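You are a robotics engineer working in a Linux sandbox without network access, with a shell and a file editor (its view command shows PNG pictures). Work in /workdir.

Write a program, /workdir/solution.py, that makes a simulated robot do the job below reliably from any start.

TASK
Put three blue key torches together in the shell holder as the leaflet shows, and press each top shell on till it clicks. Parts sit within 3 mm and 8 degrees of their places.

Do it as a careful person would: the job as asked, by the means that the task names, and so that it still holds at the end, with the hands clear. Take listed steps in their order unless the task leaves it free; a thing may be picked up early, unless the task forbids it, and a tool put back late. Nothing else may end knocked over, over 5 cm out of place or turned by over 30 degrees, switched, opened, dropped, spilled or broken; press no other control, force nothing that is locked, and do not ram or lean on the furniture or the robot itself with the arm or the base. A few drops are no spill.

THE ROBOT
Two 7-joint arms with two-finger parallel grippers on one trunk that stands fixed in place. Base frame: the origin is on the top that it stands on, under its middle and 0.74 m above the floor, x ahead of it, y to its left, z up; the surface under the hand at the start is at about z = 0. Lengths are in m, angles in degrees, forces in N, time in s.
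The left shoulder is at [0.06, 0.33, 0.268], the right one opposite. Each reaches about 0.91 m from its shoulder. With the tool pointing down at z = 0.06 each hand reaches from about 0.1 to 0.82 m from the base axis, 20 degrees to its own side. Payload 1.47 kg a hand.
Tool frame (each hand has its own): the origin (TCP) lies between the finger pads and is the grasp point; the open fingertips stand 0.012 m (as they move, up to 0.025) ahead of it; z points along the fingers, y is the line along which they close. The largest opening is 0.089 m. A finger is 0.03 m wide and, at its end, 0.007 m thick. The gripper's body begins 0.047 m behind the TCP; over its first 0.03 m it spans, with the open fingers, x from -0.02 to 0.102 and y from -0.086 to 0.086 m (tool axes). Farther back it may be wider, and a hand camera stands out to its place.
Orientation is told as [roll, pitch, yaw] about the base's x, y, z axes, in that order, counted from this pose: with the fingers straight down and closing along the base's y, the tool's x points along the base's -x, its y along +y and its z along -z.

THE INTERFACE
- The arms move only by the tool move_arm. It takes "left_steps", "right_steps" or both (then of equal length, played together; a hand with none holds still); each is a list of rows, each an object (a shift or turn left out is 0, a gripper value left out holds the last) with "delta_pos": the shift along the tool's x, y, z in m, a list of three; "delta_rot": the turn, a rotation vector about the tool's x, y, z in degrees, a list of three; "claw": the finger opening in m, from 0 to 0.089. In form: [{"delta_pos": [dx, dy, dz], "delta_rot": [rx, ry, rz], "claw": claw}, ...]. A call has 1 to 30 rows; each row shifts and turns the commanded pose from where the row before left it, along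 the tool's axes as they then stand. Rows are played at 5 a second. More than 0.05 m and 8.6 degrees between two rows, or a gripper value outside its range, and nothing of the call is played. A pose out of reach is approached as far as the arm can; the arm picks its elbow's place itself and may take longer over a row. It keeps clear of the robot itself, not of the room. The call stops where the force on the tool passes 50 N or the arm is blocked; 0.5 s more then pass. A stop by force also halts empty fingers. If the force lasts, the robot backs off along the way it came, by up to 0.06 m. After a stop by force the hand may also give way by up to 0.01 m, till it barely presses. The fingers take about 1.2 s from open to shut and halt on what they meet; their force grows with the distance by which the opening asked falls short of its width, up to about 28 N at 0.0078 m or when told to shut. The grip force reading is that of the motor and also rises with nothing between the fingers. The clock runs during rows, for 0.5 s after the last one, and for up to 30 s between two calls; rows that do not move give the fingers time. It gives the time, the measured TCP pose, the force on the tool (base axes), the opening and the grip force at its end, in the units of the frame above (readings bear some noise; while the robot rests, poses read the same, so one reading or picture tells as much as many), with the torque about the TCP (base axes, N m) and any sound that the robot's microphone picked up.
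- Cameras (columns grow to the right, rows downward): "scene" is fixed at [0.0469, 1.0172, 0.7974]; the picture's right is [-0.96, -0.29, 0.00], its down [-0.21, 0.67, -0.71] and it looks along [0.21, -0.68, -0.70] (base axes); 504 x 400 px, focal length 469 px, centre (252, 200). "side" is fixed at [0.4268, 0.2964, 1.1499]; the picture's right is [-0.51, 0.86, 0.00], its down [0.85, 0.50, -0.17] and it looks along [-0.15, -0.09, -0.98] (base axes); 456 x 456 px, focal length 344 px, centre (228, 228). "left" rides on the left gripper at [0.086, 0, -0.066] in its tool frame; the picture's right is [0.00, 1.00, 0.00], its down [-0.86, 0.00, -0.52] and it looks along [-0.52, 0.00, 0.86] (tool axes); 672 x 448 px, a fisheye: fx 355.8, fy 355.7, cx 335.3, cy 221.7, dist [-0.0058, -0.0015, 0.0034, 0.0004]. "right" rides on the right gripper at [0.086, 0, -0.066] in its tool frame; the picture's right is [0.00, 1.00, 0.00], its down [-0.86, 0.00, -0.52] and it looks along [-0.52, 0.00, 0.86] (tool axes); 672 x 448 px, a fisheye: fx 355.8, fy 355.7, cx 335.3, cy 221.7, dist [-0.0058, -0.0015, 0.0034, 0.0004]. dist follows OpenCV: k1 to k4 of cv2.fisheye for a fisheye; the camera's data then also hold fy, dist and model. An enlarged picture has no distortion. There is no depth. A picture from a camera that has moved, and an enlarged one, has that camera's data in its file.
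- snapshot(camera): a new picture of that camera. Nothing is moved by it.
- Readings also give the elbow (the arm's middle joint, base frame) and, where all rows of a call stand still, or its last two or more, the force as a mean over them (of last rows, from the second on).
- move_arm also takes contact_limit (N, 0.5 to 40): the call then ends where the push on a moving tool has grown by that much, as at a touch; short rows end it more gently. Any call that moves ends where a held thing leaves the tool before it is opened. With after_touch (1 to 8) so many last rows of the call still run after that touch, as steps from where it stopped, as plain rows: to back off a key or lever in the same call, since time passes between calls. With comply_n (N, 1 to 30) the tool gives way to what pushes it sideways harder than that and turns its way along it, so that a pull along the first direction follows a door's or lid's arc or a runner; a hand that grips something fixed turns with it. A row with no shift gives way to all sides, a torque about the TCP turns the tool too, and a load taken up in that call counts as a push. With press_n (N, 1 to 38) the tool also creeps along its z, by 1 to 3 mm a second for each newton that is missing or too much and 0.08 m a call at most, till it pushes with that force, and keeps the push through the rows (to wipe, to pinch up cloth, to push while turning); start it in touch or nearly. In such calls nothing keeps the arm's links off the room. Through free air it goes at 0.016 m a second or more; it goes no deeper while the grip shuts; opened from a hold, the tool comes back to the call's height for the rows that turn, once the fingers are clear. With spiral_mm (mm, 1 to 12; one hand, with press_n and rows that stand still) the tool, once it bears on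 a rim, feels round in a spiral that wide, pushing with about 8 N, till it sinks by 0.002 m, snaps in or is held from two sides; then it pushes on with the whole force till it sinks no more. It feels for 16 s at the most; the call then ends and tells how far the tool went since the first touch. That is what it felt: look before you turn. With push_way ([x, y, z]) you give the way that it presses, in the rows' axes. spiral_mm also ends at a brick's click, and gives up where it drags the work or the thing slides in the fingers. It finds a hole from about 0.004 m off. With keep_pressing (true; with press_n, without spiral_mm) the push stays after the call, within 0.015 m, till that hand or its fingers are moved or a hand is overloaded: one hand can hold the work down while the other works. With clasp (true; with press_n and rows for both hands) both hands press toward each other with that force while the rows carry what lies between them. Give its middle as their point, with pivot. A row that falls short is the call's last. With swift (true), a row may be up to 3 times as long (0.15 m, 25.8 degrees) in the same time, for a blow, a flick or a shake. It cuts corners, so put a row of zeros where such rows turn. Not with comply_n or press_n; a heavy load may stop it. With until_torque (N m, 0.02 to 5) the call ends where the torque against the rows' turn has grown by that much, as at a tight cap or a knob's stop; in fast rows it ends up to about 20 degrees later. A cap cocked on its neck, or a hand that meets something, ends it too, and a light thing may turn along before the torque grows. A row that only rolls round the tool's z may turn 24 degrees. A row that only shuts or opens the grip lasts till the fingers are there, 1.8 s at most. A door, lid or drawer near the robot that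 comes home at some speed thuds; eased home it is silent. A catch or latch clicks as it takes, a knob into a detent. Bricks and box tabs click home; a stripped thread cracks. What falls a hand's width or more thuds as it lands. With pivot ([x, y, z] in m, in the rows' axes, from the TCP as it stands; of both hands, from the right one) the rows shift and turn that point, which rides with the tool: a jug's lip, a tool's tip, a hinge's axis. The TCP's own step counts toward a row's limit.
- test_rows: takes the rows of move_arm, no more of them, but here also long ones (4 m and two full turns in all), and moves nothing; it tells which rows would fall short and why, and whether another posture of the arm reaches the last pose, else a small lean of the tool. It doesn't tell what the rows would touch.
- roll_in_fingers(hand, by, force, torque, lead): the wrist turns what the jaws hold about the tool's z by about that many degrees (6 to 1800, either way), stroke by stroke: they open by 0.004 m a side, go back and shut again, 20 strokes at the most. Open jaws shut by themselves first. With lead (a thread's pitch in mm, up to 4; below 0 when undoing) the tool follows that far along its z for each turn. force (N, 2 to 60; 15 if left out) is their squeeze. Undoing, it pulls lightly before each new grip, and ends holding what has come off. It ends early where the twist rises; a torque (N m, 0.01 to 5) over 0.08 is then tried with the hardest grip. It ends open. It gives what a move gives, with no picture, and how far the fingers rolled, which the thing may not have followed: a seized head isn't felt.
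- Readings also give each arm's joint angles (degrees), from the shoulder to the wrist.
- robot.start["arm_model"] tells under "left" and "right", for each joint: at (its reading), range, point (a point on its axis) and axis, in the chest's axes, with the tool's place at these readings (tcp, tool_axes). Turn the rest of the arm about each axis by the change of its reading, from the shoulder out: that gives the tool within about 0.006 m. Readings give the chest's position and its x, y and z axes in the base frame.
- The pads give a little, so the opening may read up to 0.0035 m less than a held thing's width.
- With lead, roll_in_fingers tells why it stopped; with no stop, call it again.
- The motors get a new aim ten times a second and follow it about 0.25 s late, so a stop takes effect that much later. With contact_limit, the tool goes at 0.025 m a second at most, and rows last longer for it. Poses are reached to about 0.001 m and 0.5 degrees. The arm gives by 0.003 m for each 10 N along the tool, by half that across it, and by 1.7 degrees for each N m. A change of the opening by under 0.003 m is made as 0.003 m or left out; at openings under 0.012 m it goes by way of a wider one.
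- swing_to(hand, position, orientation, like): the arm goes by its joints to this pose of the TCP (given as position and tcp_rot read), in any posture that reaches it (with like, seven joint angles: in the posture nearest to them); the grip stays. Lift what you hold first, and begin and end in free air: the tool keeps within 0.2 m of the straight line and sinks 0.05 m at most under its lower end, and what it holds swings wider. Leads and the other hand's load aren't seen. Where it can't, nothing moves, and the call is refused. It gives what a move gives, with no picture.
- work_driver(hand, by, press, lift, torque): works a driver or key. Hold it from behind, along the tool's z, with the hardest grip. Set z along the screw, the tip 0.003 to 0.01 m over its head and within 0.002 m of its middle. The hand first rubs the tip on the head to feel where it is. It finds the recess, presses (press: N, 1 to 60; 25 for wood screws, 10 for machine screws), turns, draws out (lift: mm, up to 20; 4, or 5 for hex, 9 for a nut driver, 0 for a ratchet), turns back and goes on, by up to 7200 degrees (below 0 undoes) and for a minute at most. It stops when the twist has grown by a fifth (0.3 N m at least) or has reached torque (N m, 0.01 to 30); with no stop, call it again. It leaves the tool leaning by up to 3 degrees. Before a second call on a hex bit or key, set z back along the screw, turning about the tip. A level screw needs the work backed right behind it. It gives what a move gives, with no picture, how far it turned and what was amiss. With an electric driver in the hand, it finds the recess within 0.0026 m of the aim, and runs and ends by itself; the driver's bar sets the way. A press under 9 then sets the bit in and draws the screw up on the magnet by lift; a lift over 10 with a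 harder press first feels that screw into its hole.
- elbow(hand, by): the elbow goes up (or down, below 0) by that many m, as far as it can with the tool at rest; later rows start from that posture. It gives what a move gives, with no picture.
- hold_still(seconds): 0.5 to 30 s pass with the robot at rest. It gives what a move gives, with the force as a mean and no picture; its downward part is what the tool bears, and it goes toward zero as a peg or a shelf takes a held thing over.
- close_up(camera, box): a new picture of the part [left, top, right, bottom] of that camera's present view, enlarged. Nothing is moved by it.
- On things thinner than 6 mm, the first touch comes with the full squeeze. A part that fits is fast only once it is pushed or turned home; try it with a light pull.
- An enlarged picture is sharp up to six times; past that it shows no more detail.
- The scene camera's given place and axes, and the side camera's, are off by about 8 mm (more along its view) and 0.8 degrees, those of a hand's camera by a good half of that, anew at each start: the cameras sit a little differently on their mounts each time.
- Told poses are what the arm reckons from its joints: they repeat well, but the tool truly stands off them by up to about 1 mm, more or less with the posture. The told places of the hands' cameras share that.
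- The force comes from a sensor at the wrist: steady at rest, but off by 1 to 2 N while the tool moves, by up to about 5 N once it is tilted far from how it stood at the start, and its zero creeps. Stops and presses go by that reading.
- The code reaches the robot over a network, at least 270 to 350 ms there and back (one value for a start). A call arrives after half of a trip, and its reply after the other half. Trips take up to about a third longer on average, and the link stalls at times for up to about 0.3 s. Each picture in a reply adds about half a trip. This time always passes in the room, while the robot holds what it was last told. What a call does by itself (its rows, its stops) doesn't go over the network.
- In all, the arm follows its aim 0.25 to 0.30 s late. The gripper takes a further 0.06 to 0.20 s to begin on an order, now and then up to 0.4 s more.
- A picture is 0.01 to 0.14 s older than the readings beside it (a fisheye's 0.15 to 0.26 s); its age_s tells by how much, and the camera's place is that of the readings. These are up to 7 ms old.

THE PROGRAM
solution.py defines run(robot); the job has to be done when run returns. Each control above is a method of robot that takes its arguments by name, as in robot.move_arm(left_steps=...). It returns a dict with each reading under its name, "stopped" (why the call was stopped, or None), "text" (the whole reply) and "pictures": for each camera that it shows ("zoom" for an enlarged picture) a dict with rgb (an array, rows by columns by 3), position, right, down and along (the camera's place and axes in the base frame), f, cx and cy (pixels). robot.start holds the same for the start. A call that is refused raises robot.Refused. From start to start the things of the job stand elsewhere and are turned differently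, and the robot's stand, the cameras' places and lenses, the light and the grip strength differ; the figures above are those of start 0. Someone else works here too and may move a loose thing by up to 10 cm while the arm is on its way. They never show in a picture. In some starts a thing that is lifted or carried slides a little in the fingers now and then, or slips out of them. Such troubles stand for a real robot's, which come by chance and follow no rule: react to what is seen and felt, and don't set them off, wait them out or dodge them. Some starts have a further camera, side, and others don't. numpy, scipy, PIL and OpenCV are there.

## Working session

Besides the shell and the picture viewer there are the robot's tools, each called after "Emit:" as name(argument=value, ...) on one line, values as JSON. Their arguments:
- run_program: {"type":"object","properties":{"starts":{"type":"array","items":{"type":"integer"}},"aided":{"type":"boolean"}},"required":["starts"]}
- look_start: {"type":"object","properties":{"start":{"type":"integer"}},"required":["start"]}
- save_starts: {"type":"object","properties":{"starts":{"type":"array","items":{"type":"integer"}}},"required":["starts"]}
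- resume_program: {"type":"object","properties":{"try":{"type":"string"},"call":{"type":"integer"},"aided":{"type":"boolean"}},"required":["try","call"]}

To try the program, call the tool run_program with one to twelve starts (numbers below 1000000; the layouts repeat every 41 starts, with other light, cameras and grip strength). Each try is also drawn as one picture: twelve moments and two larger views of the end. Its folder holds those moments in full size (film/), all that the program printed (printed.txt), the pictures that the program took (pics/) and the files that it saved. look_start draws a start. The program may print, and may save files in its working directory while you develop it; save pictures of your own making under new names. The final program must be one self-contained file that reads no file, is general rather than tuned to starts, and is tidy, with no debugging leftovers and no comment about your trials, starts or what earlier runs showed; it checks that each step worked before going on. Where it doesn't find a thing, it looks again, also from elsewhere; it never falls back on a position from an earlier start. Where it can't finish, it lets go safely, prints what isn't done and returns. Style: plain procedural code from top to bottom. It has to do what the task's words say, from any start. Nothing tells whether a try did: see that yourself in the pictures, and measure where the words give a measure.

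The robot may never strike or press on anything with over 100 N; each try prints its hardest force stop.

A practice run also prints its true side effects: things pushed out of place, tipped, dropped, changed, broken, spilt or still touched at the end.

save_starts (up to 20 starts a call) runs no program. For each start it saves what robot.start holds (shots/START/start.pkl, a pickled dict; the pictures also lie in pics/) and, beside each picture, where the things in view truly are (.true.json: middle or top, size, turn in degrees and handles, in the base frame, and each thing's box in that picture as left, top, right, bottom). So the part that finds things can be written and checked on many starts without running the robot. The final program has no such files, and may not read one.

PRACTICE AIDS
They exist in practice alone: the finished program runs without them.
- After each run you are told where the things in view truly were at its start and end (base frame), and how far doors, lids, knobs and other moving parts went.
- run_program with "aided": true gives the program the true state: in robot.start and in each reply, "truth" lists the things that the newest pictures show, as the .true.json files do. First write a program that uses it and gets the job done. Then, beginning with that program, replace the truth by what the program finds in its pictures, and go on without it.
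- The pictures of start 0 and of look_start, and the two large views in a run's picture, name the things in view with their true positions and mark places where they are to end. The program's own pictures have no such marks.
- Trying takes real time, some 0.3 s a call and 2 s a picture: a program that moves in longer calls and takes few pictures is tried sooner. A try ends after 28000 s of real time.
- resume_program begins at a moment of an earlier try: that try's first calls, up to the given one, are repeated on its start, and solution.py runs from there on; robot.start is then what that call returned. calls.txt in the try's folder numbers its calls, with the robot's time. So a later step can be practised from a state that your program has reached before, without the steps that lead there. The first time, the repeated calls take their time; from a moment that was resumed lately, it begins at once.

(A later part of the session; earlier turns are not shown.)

View /workdir/v/m.png

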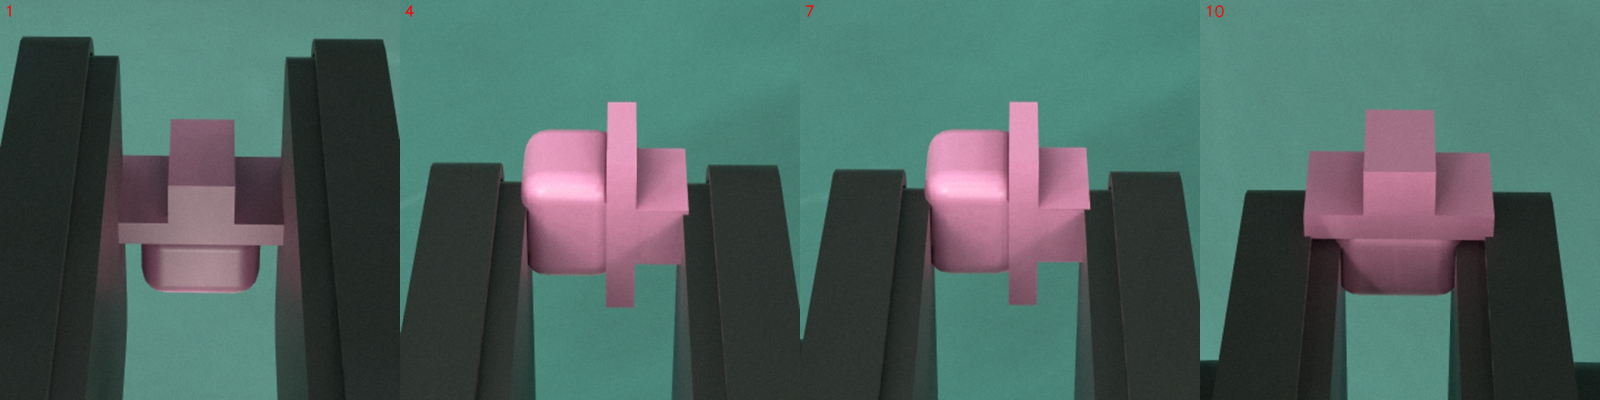

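```bash
cd /workdir; ls; ls src dev tools runs; wc -l src/* dev/* tools/*; cat tools/build.sh
```

```text
__pycache__
dev
pics
runs
shots
solution.py
src
start0
tools
v
dev:
btn.py
fingers.py
first.py
log.py
steps.py
stock.py
survey.py
topviews.py

runs:
002_start0
003_start0
004_start0
005_start0
006_start0
007_start0
008_start0
008_start1
008_start2
008_start3
008_start4
008_start5
008_start6
008_start7
008_start8
008_start9
009_start0
010_start0
011_start0
012_start0
013_start0
014_start0
015_start0
016_start0

src:
00_head.py
10_mesh.py
15_models.py
20_fit.py
30_motion.py
40_look.py
45_room.py
50_find.py
60_grip.py
70_handle.py

tools:
base.py
build.sh
cal0.py
cal0r.py
cal1.py
fit_finger.py
fit_holder.py
fit_refl.py
fit_shell.py
fit_small.py
fit_top.py
fit_top2.py
geo.py
he0_left.npy
he0_right.npy
montage.py
outline.pkl
outline.py
shell_T.pkl
shell_p.npy
stats.py
t1.py
t2.py
t3.py
top_p.pkl
top_p2.pkl
vis.py
zm.py
    61 src/00_head.py
    76 src/10_mesh.py
   119 src/15_models.py
   206 src/20_fit.py
    94 src/30_motion.py
    74 src/40_look.py
   115 src/45_room.py
   234 src/50_find.py
    88 src/60_grip.py
   138 src/70_handle.py
    19 dev/btn.py
    13 dev/fingers.py
    23 dev/first.py
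    33 dev/log.py
    16 dev/steps.py
     6 dev/stock.py
    21 dev/survey.py
    18 dev/topviews.py
    97 tools/base.py
    11 tools/build.sh
    33 tools/cal0.py
    33 tools/cal0r.py
    27 tools/cal1.py
    24 tools/fit_finger.py
    18 tools/fit_holder.py
    21 tools/fit_refl.py
    49 tools/fit_shell.py
    31 tools/fit_small.py
    28 tools/fit_top.py
    11 tools/fit_top2.py
    44 tools/geo.py
     1 tools/he0_left.npy
     2 tools/he0_right.npy
    16 tools/montage.py
   133 tools/outline.pkl
    19 tools/outline.py
     4 tools/shell_T.pkl
     8 tools/shell_p.npy
    29 tools/stats.py
     5 tools/t1.py
    12 tools/t2.py
    21 tools/t3.py
    12 tools/top_p.pkl
     4 tools/top_p2.pkl
    90 tools/vis.py
    16 tools/zm.py
  2153 total
#!/bin/bash
# build.sh [-r run_dir call] [dev files...]
cd /workdir
R=""
if [ "$1" = "-r" ]; then R="$2"; C="$3"; shift 3; fi
cat src/[0-8]*.py "$@" > solution.py
if [ -n "$R" ]; then
  F=runs/$R/world_$C.pkl; [ -f $F ] || F=runs/$R/world.pkl
  printf "\nRESUME_CALL = $C\nRESUME_WORLD = '%s'\n" "$(base64 -w0 $F)" >> solution.py
fi
python -m py_compile solution.py && wc -l solution.py
```

```bash
cd /workdir; cat src/00_head.py src/10_mesh.py src/15_models.py
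```

```text
"""Assemble three key torches in the shell holder.

Lengths are in mm and angles in degrees, except at the robot's interface.
A pose is a 4 x 4 matrix. A torch's frame has x along the lamp's axis towards
the mouth, y towards the finger hole, and z = 0 under its bottom shell.
"""
from functools import lru_cache

import cv2
import numpy as np
from scipy import ndimage
from scipy.optimize import least_squares
from scipy.spatial import ConvexHull
from scipy.spatial.transform import Rotation

# ------------------------------------------------------------------ poses


def shift(x=0.0, y=0.0, z=0.0):
    pose = np.eye(4)
    pose[:3, 3] = x, y, z
    return pose


def turn(x=0.0, y=0.0, z=0.0):
    """The pose that turns by this rotation vector."""
    pose = np.eye(4)
    pose[:3, :3] = cv2.Rodrigues(np.radians([x, y, z], dtype=float))[0]
    return pose


def pose_from(six):
    return shift(*six[:3]) @ turn(*six[3:6])


def six_of(pose):
    return np.r_[pose[:3, 3], Rotation.from_matrix(pose[:3, :3]).as_rotvec(degrees=True)]


def inverse(pose):
    return np.linalg.inv(pose)


def apply(pose, points):
    return np.asarray(points, float) @ pose[:3, :3].T + pose[:3, 3]


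def yaw_of(pose):
    return np.degrees(np.arctan2(pose[1, 0], pose[0, 0]))


def norm(vectors):
    return np.linalg.norm(vectors, axis=-1)


def gap_between(a, b):
    """Distance and angle between two poses."""
    six = six_of(inverse(a) @ b)
    return norm(six[:3]), norm(six[3:])


# ------------------------------------------------------------------ meshes


def loft(rings, closed=True, caps=False):
    """A surface through rows of points, as vertices, triangles and wires."""
    rings = np.asarray(rings, float)
    index = np.arange(rings.size // 3).reshape(rings.shape[:2])
    a = index if closed else index[:, :-1]
    b = np.roll(index, -1, 1)[:, :a.shape[1]]
    faces = [np.stack([a[:-1], b[:-1], b[1:]], -1), np.stack([a[:-1], b[1:], a[1:]], -1)]
    if caps:
        faces += [np.stack([np.full(len(r) - 2, r[0]), r[1:-1], r[2:]], -1) for r in index[[0, -1]]]
    return rings.reshape(-1, 3), np.vstack([f.reshape(-1, 3) for f in faces]), np.zeros((0, 2), int)


def wire(line, z, closed=True):
    """A level line that shows as an edge and hides nothing."""
    a = np.arange(len(line) - (not closed))
    return np.c_[line, np.full(len(line), z)], np.zeros((0, 3), int), np.c_[a, (a + 1) % len(line)]


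def moved(pose, piece):
    return (apply(pose, piece[0]),) + piece[1:]


def rectangle(x0, x1, y0, y1):
    return np.array([(x0, y0), (x1, y0), (x1, y1), (x0, y1)], float)


def circle(radius, count=24):
    angles = np.arange(count) * 2 * np.pi / count
    return radius * np.c_[np.cos(angles), np.sin(angles)]


def rounded(x0, x1, y0, y1, radius):
    """The outline at this distance round a rectangle."""
    angles = np.radians(np.arange(16) // 4 * 90 + np.arange(16) % 4 * 30)
    return np.repeat(rectangle(x1, x0, y1, y0), 4, 0) + radius * np.c_[np.cos(angles), np.sin(angles)]


def prism(line, z0, z1):
    return loft([wire(line, z)[0] for z in (z0, z1)], caps=True)


def box(x0, x1, y0, y1, z0, z1):
    return prism(rectangle(x0, x1, y0, y1), z0, z1)


def lathe(profile, count=24, caps=True):
    """A body round the z axis, from (z, radius) pairs."""
    return loft([wire(circle(r, count), z)[0] for z, r in profile], caps=caps)


def mesh(pieces):
    """Join pieces, and list each edge with the two vertices that face it."""
    starts = np.cumsum([0] + [len(p[0]) for p in pieces])
    points = np.vstack([p[0] for p in pieces])
    faces = np.vstack([p[1] + s for p, s in zip(pieces, starts)])
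    facing = {tuple(w + s): [] for p, s in zip(pieces, starts) for w in p[2]}
    for face in faces:
        for k in range(3):
            facing.setdefault(tuple(sorted(np.delete(face, k))), []).append(face[k])
    edges = np.array(list(facing))
    wings = np.array([w if len(w) == 2 else e for e, w in facing.items()])
    along = points[edges[:, 1]] - points[edges[:, 0]]
    n0, n1 = (np.cross(along, points[w] - points[edges[:, 0]]) for w in wings.T)
    sharp = -(n0 * n1).sum(1) <= np.cos(np.radians(50)) * norm(n0) * norm(n1)
    return dict(points=points, faces=faces, edges=edges, wings=wings, sharp=sharp)


def middle_of(model):
    return (model['points'].min(0) + model['points'].max(0)) / 2


def size_of(model):
    return norm(model['points'] - middle_of(model)).max()


# ------------------------------------------------------------------ the parts, as measured in close pictures

RIM = 16.0
PLATE = 8.0
NEST_PITCH = 80.0

# Sections of a shell: x, its two sides at the rim and its depth, before its side and back are cut flat.
SECTIONS = np.array([
    (-43.8, -1.0, 4.3, 2.6), (-43.4, -3.6, 6.8, 3.8), (-42.7, -6.2, 9.65, 5.65), (-41.5, -9.0, 12.4, 7.7),
    (-39.5, -12.1, 15.45, 9.9), (-37, -14.65, 18.05, 11.9), (-34, -16.95, 20.3, 13.6), (-31, -18.7, 21.95, 14.75),
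    (-28, -20.0, 23.2, 15.65), (-24, -21.2, 24.4, 16.45), (-19, -21.9, 25.2, 17.15), (-13, -22.2, 25.5, 17.45),
    (-7, -21.9, 25.25, 17.3), (-2, -21.15, 24.5, 16.7), (2, -20.1, 23.4, 15.8), (5, -18.8, 22.15, 15.0),
    (8, -17.15, 20.45, 13.9), (11, -15.0, 18.2, 13.2), (13, -14.05, 16.2, 13.5), (15, -14.1, 14.3, 13.65),
    (18, -14.6, 14.6, 14.4), (22, -15.5, 15.5, 15.3), (26, -16.3, 16.3, 16.1), (43.5, -16.35, 16.35, 16.15),
    (44.2, -15.75, 15.75, 15.8)])
FLAT_SIDE = -18.9
OUTLINE = np.vstack([SECTIONS[::-1, [0, 2]], SECTIONS[:, [0, 1]]])
OUTLINE[:, 1] = 0.55 * np.logaddexp(OUTLINE[:, 1] / 0.55, FLAT_SIDE / 0.55)
HOLE = circle(1) * [13.83, 4.18] + [-15.0, 14.0] - np.outer(2 * circle(1)[:, 0] ** 2 - 1, [0, 0.56])
NOTCH = shift(7.4, 15.26, 12.0) @ turn(z=-38.5)
ALONG_X = turn(y=90)


def inset(line, by):
    along = np.gradient(line, axis=0)
    return line + by * along[:, ::-1] * [-1, 1] / norm(along)[:, None]


def dome(sense):
    """A shell's outside; sense is 1 for the top shell and -1 for the bottom one."""
    x, low, high, depth = SECTIONS.T[:, :, None]
    power = np.interp(x, [8, 18], [0.9, 0.99])
    across, up = circle(1, 32)[:17].T
    y = (high + low + (high - low) * np.sign(across) * np.abs(across) ** power) / 2
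    y = 0.55 * np.logaddexp(y / 0.55, FLAT_SIDE / 0.55)
    z = -0.55 * np.logaddexp(-depth * np.abs(up) ** power / 0.55, -16.15 / 0.55)
    return loft(np.stack([x + 0 * y, y, RIM + sense * z], -1), closed=False)


def lip(x, sense):
    return moved(shift(z=RIM) @ ALONG_X, wire(circle(12.42)[:13, ::-1] * [-sense, 1], x, False))


def bottom_shell():
    inner, collar = inset(OUTLINE, 1.57), inset(HOLE, -1.57)
    inner[[1, -2], 0] = 42.6
    pieces = [dome(-1), lip(44.2, -1), lip(42.65, -1)]
    pieces += [wire(part, RIM, False) for part in (inner[1:6], inner[9:24], inner[26:-1])]
    pieces += [wire(HOLE, RIM), wire(collar, RIM)]
    pieces += [box(x - 1.55, x + 1.55, y, y + 2, 7, 13.05) for x in (-21.03, -3.11) for y in (-13.64, 2.93)]
    pieces += [box(-28.8, -26.84, -9.0, 0.95, 7, 13.05), box(11.77, 13.6, -4, 4, 7, 13.05),
               box(17.26, 19.33, -4.95, 4.95, 7, 14.1), box(-36.4, -34.6, -3, 6.3, 11.7, 15.6)]
    pieces += [box(19.7, 24.3, y, y + 2.94, 11, 14.1) for y in (-12.8, 9.86)]
    pieces += [moved(NOTCH, box(x, x + 3.45, -3.5, -1.65, 0, 3.5)) for x in (-6.45, 3.0)]
    post = lathe([(12, 2.73), (RIM, 2.73), (RIM, 1.07), (18.4, 1.07), (19.2, 0.5)], 10)
    return mesh(pieces + [moved(shift(x, y), post) for x, y in ((15.92, 9.35), (15.92, -9.35), (-34.43, -7.98))])


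def top_shell():
    return mesh([dome(1), lip(44.2, 1)])


def cell_module():
    return mesh([box(-18.4, 10.1, -8.8, 3.46, 0, 17.85), box(-18.9, 19.1, 3.46, 5.09, 0, 17.85),
                 box(11.6, 17.6, 5.09, 7.9, 6, 11.85), wire(rectangle(-15, 6.65, -5, 1.45), 17.85),
                 moved(shift(14.6, 0, 9) @ turn(x=-90), lathe([(7.9, 1.8), (9.15, 1.8)], 10))])


def reflector():
    profile = [(-11, 8.75), (-10.19, 9.56), (-8.41, 9.56), (-8.41, 5.66), (-5.88, 5.66), (-3, 8.21), (0.5, 10.35),
               (4, 11.98), (7.28, 12.86), (7.28, 13.88), (10.75, 13.88), (10.75, 12.53), (-4.9, 3.0)]
    return mesh([moved(ALONG_X, lathe(profile))])


def button():
    rings = [wire(rounded(-2.77, 2.77, -2.02, 2.02, radius), y)[0]
             for y, radius in ((-0.09, 1.76), (4.24, 1.76), (5.12, 1.52), (5.76, 0.88), (6.0, 0.15))]
    return mesh([box(-2.45, 2.45, -5.9, -2.19, 0, 7.55), box(-6.56, 6.56, -2.19, -0.09, 0, 7.55),
                 moved(shift(z=3.78) @ turn(x=-90), loft(rings, caps=True))])


def swivel_ring():
    loop = [(-1.02, 13.1), (-1.02, 14.6), (-0.7, 14.9), (0.7, 14.9), (1.02, 14.6), (1.02, 13.1), (-1.02, 13.1)]
    barrel = [(3.82, 2.62), (6.86, 4.24), (13.96, 4.24), (14.85, 3.35), (14.85, 1.94), (18.81, 1.94),
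              (18.81, 3.35), (19.7, 4.24), (22.07, 4.24), (22.96, 3.35)]
    return mesh([moved(shift(-8.2), lathe(loop, 32, False)), moved(ALONG_X, lathe(barrel, 16))])


def holder(nests):
    """The printed outlines on the plate, whose top is z = 0."""
    lines = inset(OUTLINE, 0.08), inset(HOLE, 0.15)
    return mesh([wire(line + [0, k * NEST_PITCH], 0) for k in nests for line in lines])


def finger():
    """A pad and its backing; the origin is at the middle of the tip, and y points away from the other finger."""
    return mesh([moved(turn(x=90), prism(rounded(-11.87, 11.87, -35.23, -3.57, 2.85), -2.09, 0.04)),
                 moved(turn(x=90), prism(rounded(-12.76, 12.76, -36.24, -2.69, 2.96), -7.08, -2.09))])


def leaflet():
    """The corners of the leaning card and of its foot; its front edge lies along y."""
    return np.array([(x, y, z) for y in (-212, 212) for x, z in ((0, 0), (150, 265), (190, 0))], float)


# For each kind of part: its mesh and colour, how it lies before it is taken, and its place in the torch.
KINDS = {
    'bottom shell': dict(model=bottom_shell(), colour='blue', lie=shift(), seat=shift()),
    'cell module': dict(model=cell_module(), colour='pale', lie=shift(), seat=shift(-7.7, -2.5, 7.07)),
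    'reflector': dict(model=reflector(), colour='pale', lie=shift(z=11.9) @ turn(y=-14), seat=shift(31, 0, RIM)),
    'button': dict(model=button(), colour='pink', lie=shift(), seat=NOTCH @ shift(0, 1.44, 0.1)),
    'swivel ring': dict(model=swivel_ring(), colour='tray', lie=shift(z=12.7), seat=shift(-60.2, 1.65, RIM)),
    'top shell': dict(model=top_shell(), colour='blue', lie=shift(z=-RIM), seat=shift()),
}
HOLDER = holder((-1, 0, 1))
NEST = holder((0,))
PLATE_CORNERS = wire(rectangle(-99, 62, -129, 129), 0)[0]
```

```bash
cd /workdir; cat src/20_fit.py src/30_motion.py src/40_look.py
```

```text
# ------------------------------------------------------------------ fitting meshes to pictures


def pixels(view, points):
    """Where points of the camera's frame show in the picture."""
    x, y, z = np.moveaxis(points, -1, 0)
    if 'dist' not in view:
        z = np.maximum(z, 1.0)
        return np.stack([view['f'] * x / z, view['f'] * y / z], -1) + view['centre']
    radius = np.hypot(x, y) + 1e-9
    angle = np.arctan2(radius, z)
    scale = view['f'] * angle * np.polyval(np.r_[view['dist'][::-1], 1], np.minimum(angle, 1.3) ** 2) / radius
    return np.stack([x * scale, y * scale], -1) + view['centre']


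def cross2(a, b):
    return a[..., 0] * b[..., 1] - a[..., 1] * b[..., 0]


def hidden(points, triangles):
    """Which points lie behind one of the triangles; all in the camera's frame."""
    triangles = triangles[(triangles[..., 2] > 5).all(1)]
    spots = points[:, :2] / points[:, 2:]
    corners = triangles[..., :2] / triangles[..., 2:]
    inside = ((spots[:, None] >= corners.min(1)) & (spots[:, None] <= corners.max(1))).all(2)
    i, k = np.nonzero(inside)
    arms = corners[k] - spots[i, None]
    shares = cross2(np.roll(arms, -1, 1), np.roll(arms, -2, 1))
    shares /= shares.sum(1, keepdims=True) + 1e-15
    behind = (shares > -1e-6).all(1) & ((shares / triangles[k, :, 2]).sum(1) * (points[i, 2] - 0.6) > 1)
    return np.bincount(i[behind], minlength=len(points)) > 0


def in_picture(view, points):
    """Which points of the camera's frame lie within the picture."""
    spots = pixels(view, points)
    return ((spots > 4) & (spots < view['size'] - 5)).all(-1) & (points[..., 2] > 20)


def share_in_sight(view, points):
    seen = apply(inverse(view['pose']), points)
    seen = seen[in_picture(view, seen)]
    return np.sum(~hidden(seen, view['screens'])) / len(points)


def edge_samples(model, pose, view, count):
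    """Points along the model's edges that the camera sees, and the edges' normals in the picture.

    pose is the model's place in the camera's frame.
    """
    points = apply(pose, model['points'])
    spots = pixels(view, points)
    a, b = model['edges'].T
    along = spots[b] - spots[a]
    sides = [cross2(along, spots[w] - spots[a]) for w in model['wings'].T]
    length = np.cumsum(norm(along) * (model['sharp'] | (sides[0] * sides[1] > 0)))
    at = (np.arange(count) + 0.5) * length[-1] / count
    k = np.searchsorted(length, at)
    share = ((length[k] - at) / norm(along[k]))[:, None]
    seen = points[a[k]] * share + points[b[k]] * (1 - share)
    good = in_picture(view, seen)
    good[good] = ~hidden(seen[good], np.vstack([points[model['faces']], view['screens']]))
    normals = along[k, ::-1] * [1, -1] / norm(along[k])[:, None]
    return apply(inverse(pose), seen[good]), normals[good]


def lookup(image, spots):
    """The image's values at fractional pixels; spots has three or more axes."""
    flat = spots.reshape(spots.shape[0], -1, 2).astype(np.float32)
    values = cv2.remap(image, flat, None, cv2.INTER_LINEAR, borderMode=cv2.BORDER_REPLICATE)
    return values.reshape(spots.shape[:-1] + image.shape[2:])


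def edge_strength(view, slope):
    """From 0 to 1, how surely this change of colour per pixel is an edge."""
    return slope ** 2 / (slope ** 2 + view['faint'] ** 2)


def edge_offers(view, spots, normals, reach):
    """The strongest edges along each normal: how many pixels away, and how sure."""
    steps = np.arange(-reach - 2, reach + 3)
    beside = np.arange(-4, 5, 2)[:, None] * (normals[:, None, ::-1] * [1, -1])
    lines = spots[:, None, None] + steps[:, None, None] * normals[:, None, None] + beside[:, None]
    colours = lookup(view['image'], lines).mean(2)
    slope = norm(colours[:, 2:] - colours[:, :-2]) / 2
    left, middle, right = slope[:, :-2], slope[:, 1:-1], slope[:, 2:]
    peaks = np.where((middle > left) & (middle >= right), middle, 0)
    places = steps[2:-2] + np.clip(0.5 * (left - right) / np.minimum(left + right - 2 * middle, -1e-6), -1, 1)
    best = np.argsort(-peaks, 1)[:, :4]
    return np.take_along_axis(places, best, 1), edge_strength(view, np.take_along_axis(peaks, best, 1))


def fit(model, views, place, values, leeway, spreads=(1.0, 0.4, 0.15), count=900):
    """Change the values till the model's edges lie on the pictures' edges.

    place(values, view) is the model's pose in that camera's frame. leeway is how far each
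    value may stray from 0, and spreads how far off the edges may lie in each round.
    Returns the values and the share of the edges that was found.
    """
    values = np.array(values, float)
    found = 0.0
    for spread in spreads:
        sets = []
        for view in views:
            pose = place(values, view)
            points, normals = edge_samples(model, pose, view, count)
            if len(points) < 20:
                continue
            seen = apply(pose, points)
            grain = np.median(seen[:, 2]) / view['f']
            spots = pixels(view, seen)
            places, sure = edge_offers(view, spots, normals, int(2.5 * spread / grain) + 2)
            sets.append((view, points, normals * grain, spots, places * grain, sure))
        if not sets:
            return values, 0.0
        places, sure = (np.vstack([s[k] for s in sets]) for k in (4, 5))

        def offsets(v):
            return np.concatenate([((pixels(view, apply(place(v, view), points)) - spots) * normals).sum(1)
                                   for view, points, normals, spots, _, _ in sets])

        start = values.copy()
        base = offsets(start)
        slopes = np.stack([(offsets(start + d) - base) / 0.01 for d in 0.01 * np.eye(len(start))], 1)
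        for width in np.geomspace(spread, max(0.45 * spread, 0.1), 12):
            misses = places - (slopes @ (values - start))[:, None]
            votes = sure * np.exp(-0.5 * (misses / width) ** 2)
            found = votes.max(1).mean()
            votes /= votes.sum(1, keepdims=True) + 0.25
            trust = 60 * len(sets) / len(votes) / (0.03 + 0.5 * width) ** 2
            normal = trust * (slopes.T * votes.sum(1)) @ slopes + np.diag(1 / np.square(leeway))
            values += np.linalg.solve(normal, trust * slopes.T @ (votes * misses).sum(1) - values / np.square(leeway))
    return values, found


def refine(model, views, pose, leeway, spreads=(1.0, 0.4, 0.15), axes=None):
    """The pose near this one that fits best, and the share of the edges found.

    leeway is along and about the axes, which are level and follow the model's x unless given.
    """
    frame = turn(z=yaw_of(pose)) if axes is None else axes.copy()
    frame[:3, 3] = apply(pose, middle_of(model))
    rest = inverse(frame) @ pose
    values, found = fit(model, views, lambda v, view: inverse(view['pose']) @ frame @ pose_from(v) @ rest,
                        np.zeros(6), np.array(leeway, float), spreads)
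    return frame @ pose_from(values) @ rest, found


def overhead(view, middle, half, grain):
    """The same picture as a camera at its place would take it straight down.

    It shows a square round the middle, with grain mm to a pixel at the middle's height.
    """
    place = view['pose'][:3, 3]
    steps = np.arange(-half, half + grain / 2, grain)
    ground = middle + np.stack(np.broadcast_arrays(steps, -steps[:, None], 0.0), -1)
    seen = apply(inverse(view['pose']), ground)
    spots = pixels(view, seen)
    coarser = grain * view['f'] / norm(middle - place)
    image = cv2.GaussianBlur(view['image'], (0, 0), max(0.5 * coarser - 0.4, 0.01))
    free = np.ones(image.shape[:2], np.uint8)
    for triangle in view['screens']:
        cv2.fillConvexPoly(free, np.rint(pixels(view, triangle)).astype(np.int32), 0)
    shown = in_picture(view, seen) & (lookup(free, spots) > 0)
    pose = shift(*place) @ turn(x=180)
    return dict(f=(place[2] - middle[2]) / grain, centre=((place - ground[0, 0]) * [1, -1, 0])[:2] / grain,
                image=lookup(image, spots), faint=view['faint'] + 3, pose=pose, ground=ground, shown=shown,
                size=np.array(shown.shape), screens=apply(inverse(pose) @ view['pose'], view['screens']))


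def search(model, view, guess, reach, swing, count=3):
    """The poses that match best among those within reach mm and swing degrees of the guess."""
    middle, size = apply(guess, middle_of(model)), size_of(model)
    grain = max(0.25 + size / 60, 0.8 * norm(middle - view['pose'][:3, 3]) / view['f'])
    span = int(reach / grain) + 1
    top = overhead(view, middle, 1.4 * size + reach + 4 * grain, grain)
    slopes = np.stack([cv2.Sobel(top['image'], cv2.CV_32F, *d) / 8 for d in ((1, 0), (0, 1))], -1)
    whole = norm(norm(slopes)) + 1e-6
    maps = []
    for normal in circle(1, 24)[:12]:
        slope = norm(slopes @ normal)
        match = edge_strength(top, slope) * (slope / whole) ** 6 * top['shown']
        maps.append(np.pad(cv2.GaussianBlur(match, (0, 0), 0.8), span))
    windows = np.lib.stride_tricks.sliding_window_view(np.array(maps), (2 * span + 1,) * 2, (1, 2))
    turns = int(swing / np.degrees(2 * grain / size))
    poses = [shift(*middle) @ turn(z=yaw) @ shift(*-middle) @ guess
             for yaw in np.linspace(-swing, swing, 2 * turns + 3)]
    scores = np.zeros((len(poses),) + windows.shape[3:])
    for pose, score in zip(poses, scores):
        seen = inverse(top['pose']) @ pose
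        points, normals = edge_samples(model, seen, top, 240)
        columns, rows = np.rint(pixels(top, apply(seen, points))).astype(int).T
        bins = np.rint(np.arctan2(normals[:, 1], normals[:, 0]) * 12 / np.pi).astype(int) % 12
        score += windows[bins, rows, columns].sum(0) / (len(bins) + 10)
    peaks = np.flatnonzero(scores == ndimage.maximum_filter(scores, (7, 9, 9), mode='nearest'))
    best = np.unravel_index(peaks[np.argsort(-scores.flat[peaks])[:count]], scores.shape)
    return [shift((column - span) * grain, (span - row) * grain) @ poses[k] for k, row, column in zip(*best)]


def locate(model, view, guess, reach, swing, leeway, count=3):
    """Search, then fit: poses with the share of the edges found, the best first."""
    rough = 0.4 + size_of(model) / 50
    fine = max(0.2, 0.8 * norm(guess[:3, 3] - view['pose'][:3, 3]) / view['f'])
    fits = [refine(model, [view], pose, leeway, np.geomspace(max(rough, fine), fine, 3))
            for pose in search(model, view, guess, reach, swing, count)]
    return sorted(fits, key=lambda result: -result[1])


# ------------------------------------------------------------------ moving an arm

DOWN = np.diag([-1.0, 1.0, -1.0, 1.0])
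WIDEST = 88.9


def hand_pose(x, y, z, yaw, pitch=0.0):
    return shift(x, y, z) @ turn(z=yaw) @ turn(y=pitch) @ DOWN


def note(arm, reply):
    """Keep the readings of a reply, and return why its call was stopped."""
    hand = arm['hand']
    angles = Rotation.from_euler('xyz', reply[hand + '_tcp_rot'], degrees=True).as_rotvec(degrees=True)
    arm['pose'] = shift(*np.multiply(reply[hand + '_position'], 1000)) @ turn(*angles) @ DOWN
    arm['gap'] = 1000 * reply[hand + '_finger_gap']
    arm['force'] = np.array(reply.get(hand + '_mean force', reply[hand + '_contact_force']))
    arm['squeeze'] = reply[hand + '_grasp_force']
    arm['wrist'] = reply[hand + '_joint angles'][6]
    arm['text'] = reply.get('text', '')
    return reply.get('stopped')


def polar(arm, pose):
    """A tool pose as radius and bearing from the shoulder, height, twist and two angles of lean.

    The twist runs from 0 to 360, and the wrist can't pass from one end to the other.
    """
    x, y = pose[:2, 3] - arm['shoulder'][:2]
    bearing = np.degrees(np.arctan2(y, x))
    axis = np.cross([0, 0, -1], pose[:3, 2])
    lean = axis * np.degrees(np.arctan2(norm(axis), -pose[2, 2])) / (norm(axis) + 1e-12)
    yaw = yaw_of(turn(*-lean) @ pose @ DOWN)
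    return np.r_[np.hypot(x, y), bearing, pose[2, 3], (yaw - bearing) % 360, apply(turn(z=-yaw), lean)[:2]]


def unpolar(arm, radius, bearing, height, twist, roll=0.0, pitch=0.0):
    foot = shift(*arm['shoulder'][:2]) @ turn(z=bearing) @ shift(radius, 0, height)
    return foot @ turn(z=twist) @ turn(roll, pitch) @ DOWN


def path(arm, goals, step=40.0, start=None):
    """Poses round the shoulder through the goals, near enough to each other to be rows."""
    a = polar(arm, arm['pose'] if start is None else start)
    if start is None:
        a[3] += 360 * np.round((180 + arm['side'] * arm['wrist'] - a[3]) / 360)
    poses = []
    for goal in goals:
        b = polar(arm, goal)
        d = b - a
        length = norm([d[0], d[2], np.radians(d[1]) * max(a[0], b[0])])
        count = int(max(length / step, (abs(d[1] + d[3]) + norm(d[4:])) / 8) + 0.999) or 1
        poses += [unpolar(arm, *(a + d * (k + 1) / count)) for k in range(count)]
        a = b
    return poses


def rows_through(start, poses):
    steps = [six_of(inverse(a) @ b) for a, b in zip([start] + poses, poses)]
    return [{'delta_pos': (s[:3] / 1000).tolist(), 'delta_rot': s[3:].tolist()} for s in steps]


def play(arm, rows, **options):
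    for k in range(0, len(rows), 30):
        stopped = note(arm, arm['robot'].move_arm(**{arm['hand'] + '_steps': rows[k:k + 30]}, **options))
        if stopped:
            return stopped
    return None


def move(arm, goals, step=40.0, claw=None, **options):
    rows = rows_through(arm['pose'], path(arm, goals, step))
    if claw is not None:
        rows[0]['claw'] = claw / 1000
    return play(arm, rows, **options)


def set_fingers(arm, claw):
    return play(arm, [{'claw': claw / 1000}, {}])


def raised(pose, by):
    return shift(z=by) @ pose


def at_height(pose, height):
    return raised(pose, height - pose[2, 3])


def tip_ahead(gap):
    """How far the fingertips stand ahead of the TCP at this opening."""
    return np.sqrt(55 ** 2 - (gap / 2 - 9) ** 2) - 29.8


# ------------------------------------------------------------------ taking pictures


def camera_pose(picture):
    pose = shift(*np.multiply(picture['position'], 1000))
    axes = np.stack([picture['right'], picture['down'], picture['along']], 1)
    pose[:3, :3] = Rotation.from_matrix(axes).as_matrix()
    return pose


def lens_of(picture):
    lens = dict(f=picture['f'], centre=np.array([picture['cx'], picture['cy']]) - 0.5,
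                size=np.array(np.shape(picture['rgb'])[1::-1]))
    if picture.get('model') == 'fisheye':
        lens['dist'] = np.array(picture['dist'])
    return lens


def finger_pose(gap, yaw):
    return turn(z=yaw) @ shift(0, gap / 2, tip_ahead(gap))


def finger_screens(gap):
    """Triangles, in the tool's frame, that hide what the fingers hide."""
    sections = [(0.6, 16.3, 7.6), (-8, 16.3, 9), (-45, 16.5, 17), (-75, 24, 45)]
    points, faces, _ = loft([wire(rectangle(-x, x, -0.3, y), z)[0] for z, x, y in sections], caps=True)
    return np.vstack([apply(finger_pose(gap, yaw), points)[faces] for yaw in (0, 180)])


def outlook(arm, tool):
    """Where the camera is, and what the fingers hide, with the tool at this pose."""
    return dict(arm=arm, tool=tool, pose=tool @ arm['eye'],
                screens=apply(inverse(arm['eye']), finger_screens(arm['gap'])))


def screened(view, things):
    """The same view, knowing what these things hide."""
    models = [(inverse(view['pose']) @ thing['pose'], KINDS[thing['kind']]['model']) for thing in things]
    return dict(view, screens=np.vstack([view['screens']] + [apply(p, m['points'])[m['faces']] for p, m in models]))


def view_from(arm, picture):
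    image = cv2.GaussianBlur(np.asarray(picture['rgb'], np.float32), (0, 0), 0.6 if 'dist' in picture else 1.0)
    noise = np.median(norm(image[::3, 2::3] - image[::3, :-2:3])) / 2
    return dict(outlook(arm, arm['pose']), **lens_of(picture), image=image, faint=1.0 + 2 * noise)


def wide_view(arm):
    return view_from(arm, arm['robot'].snapshot(camera=arm['hand'])['pictures'][arm['hand']])


def close_view(arm, points, margin=4.0):
    """An enlarged picture that holds these points of the base frame."""
    seen = apply(inverse(arm['pose'] @ arm['eye']), points)
    spots = pixels(arm['lens'], seen)
    room = margin * arm['lens']['f'] / norm(seen).min()
    middle = np.clip((spots.min(0) + spots.max(0)) / 2, 20, arm['lens']['size'] - 20)
    half = max(np.ptp(spots, axis=0).max() / 2 + room, 30)
    box = np.r_[np.maximum(middle - half, 0), np.minimum(middle + half, arm['lens']['size'])]
    reply = arm['robot'].close_up(camera=arm['hand'], box=[int(edge) for edge in box])
    return view_from(arm, reply['pictures']['zoom'])


def new_arm(robot, hand):
    side = 1 if hand == 'left' else -1
    arm = dict(robot=robot, hand=hand, side=side, parked=False, load=np.zeros((0, 3)),
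               shoulder=np.array([60.0, 330.0 * side, 268.0]))
    note(arm, robot.start)
    picture = robot.snapshot(camera=hand)['pictures'][hand]
    arm['eye'] = inverse(arm['pose']) @ camera_pose(picture)
    arm['lens'] = lens_of(picture)
    return arm
```

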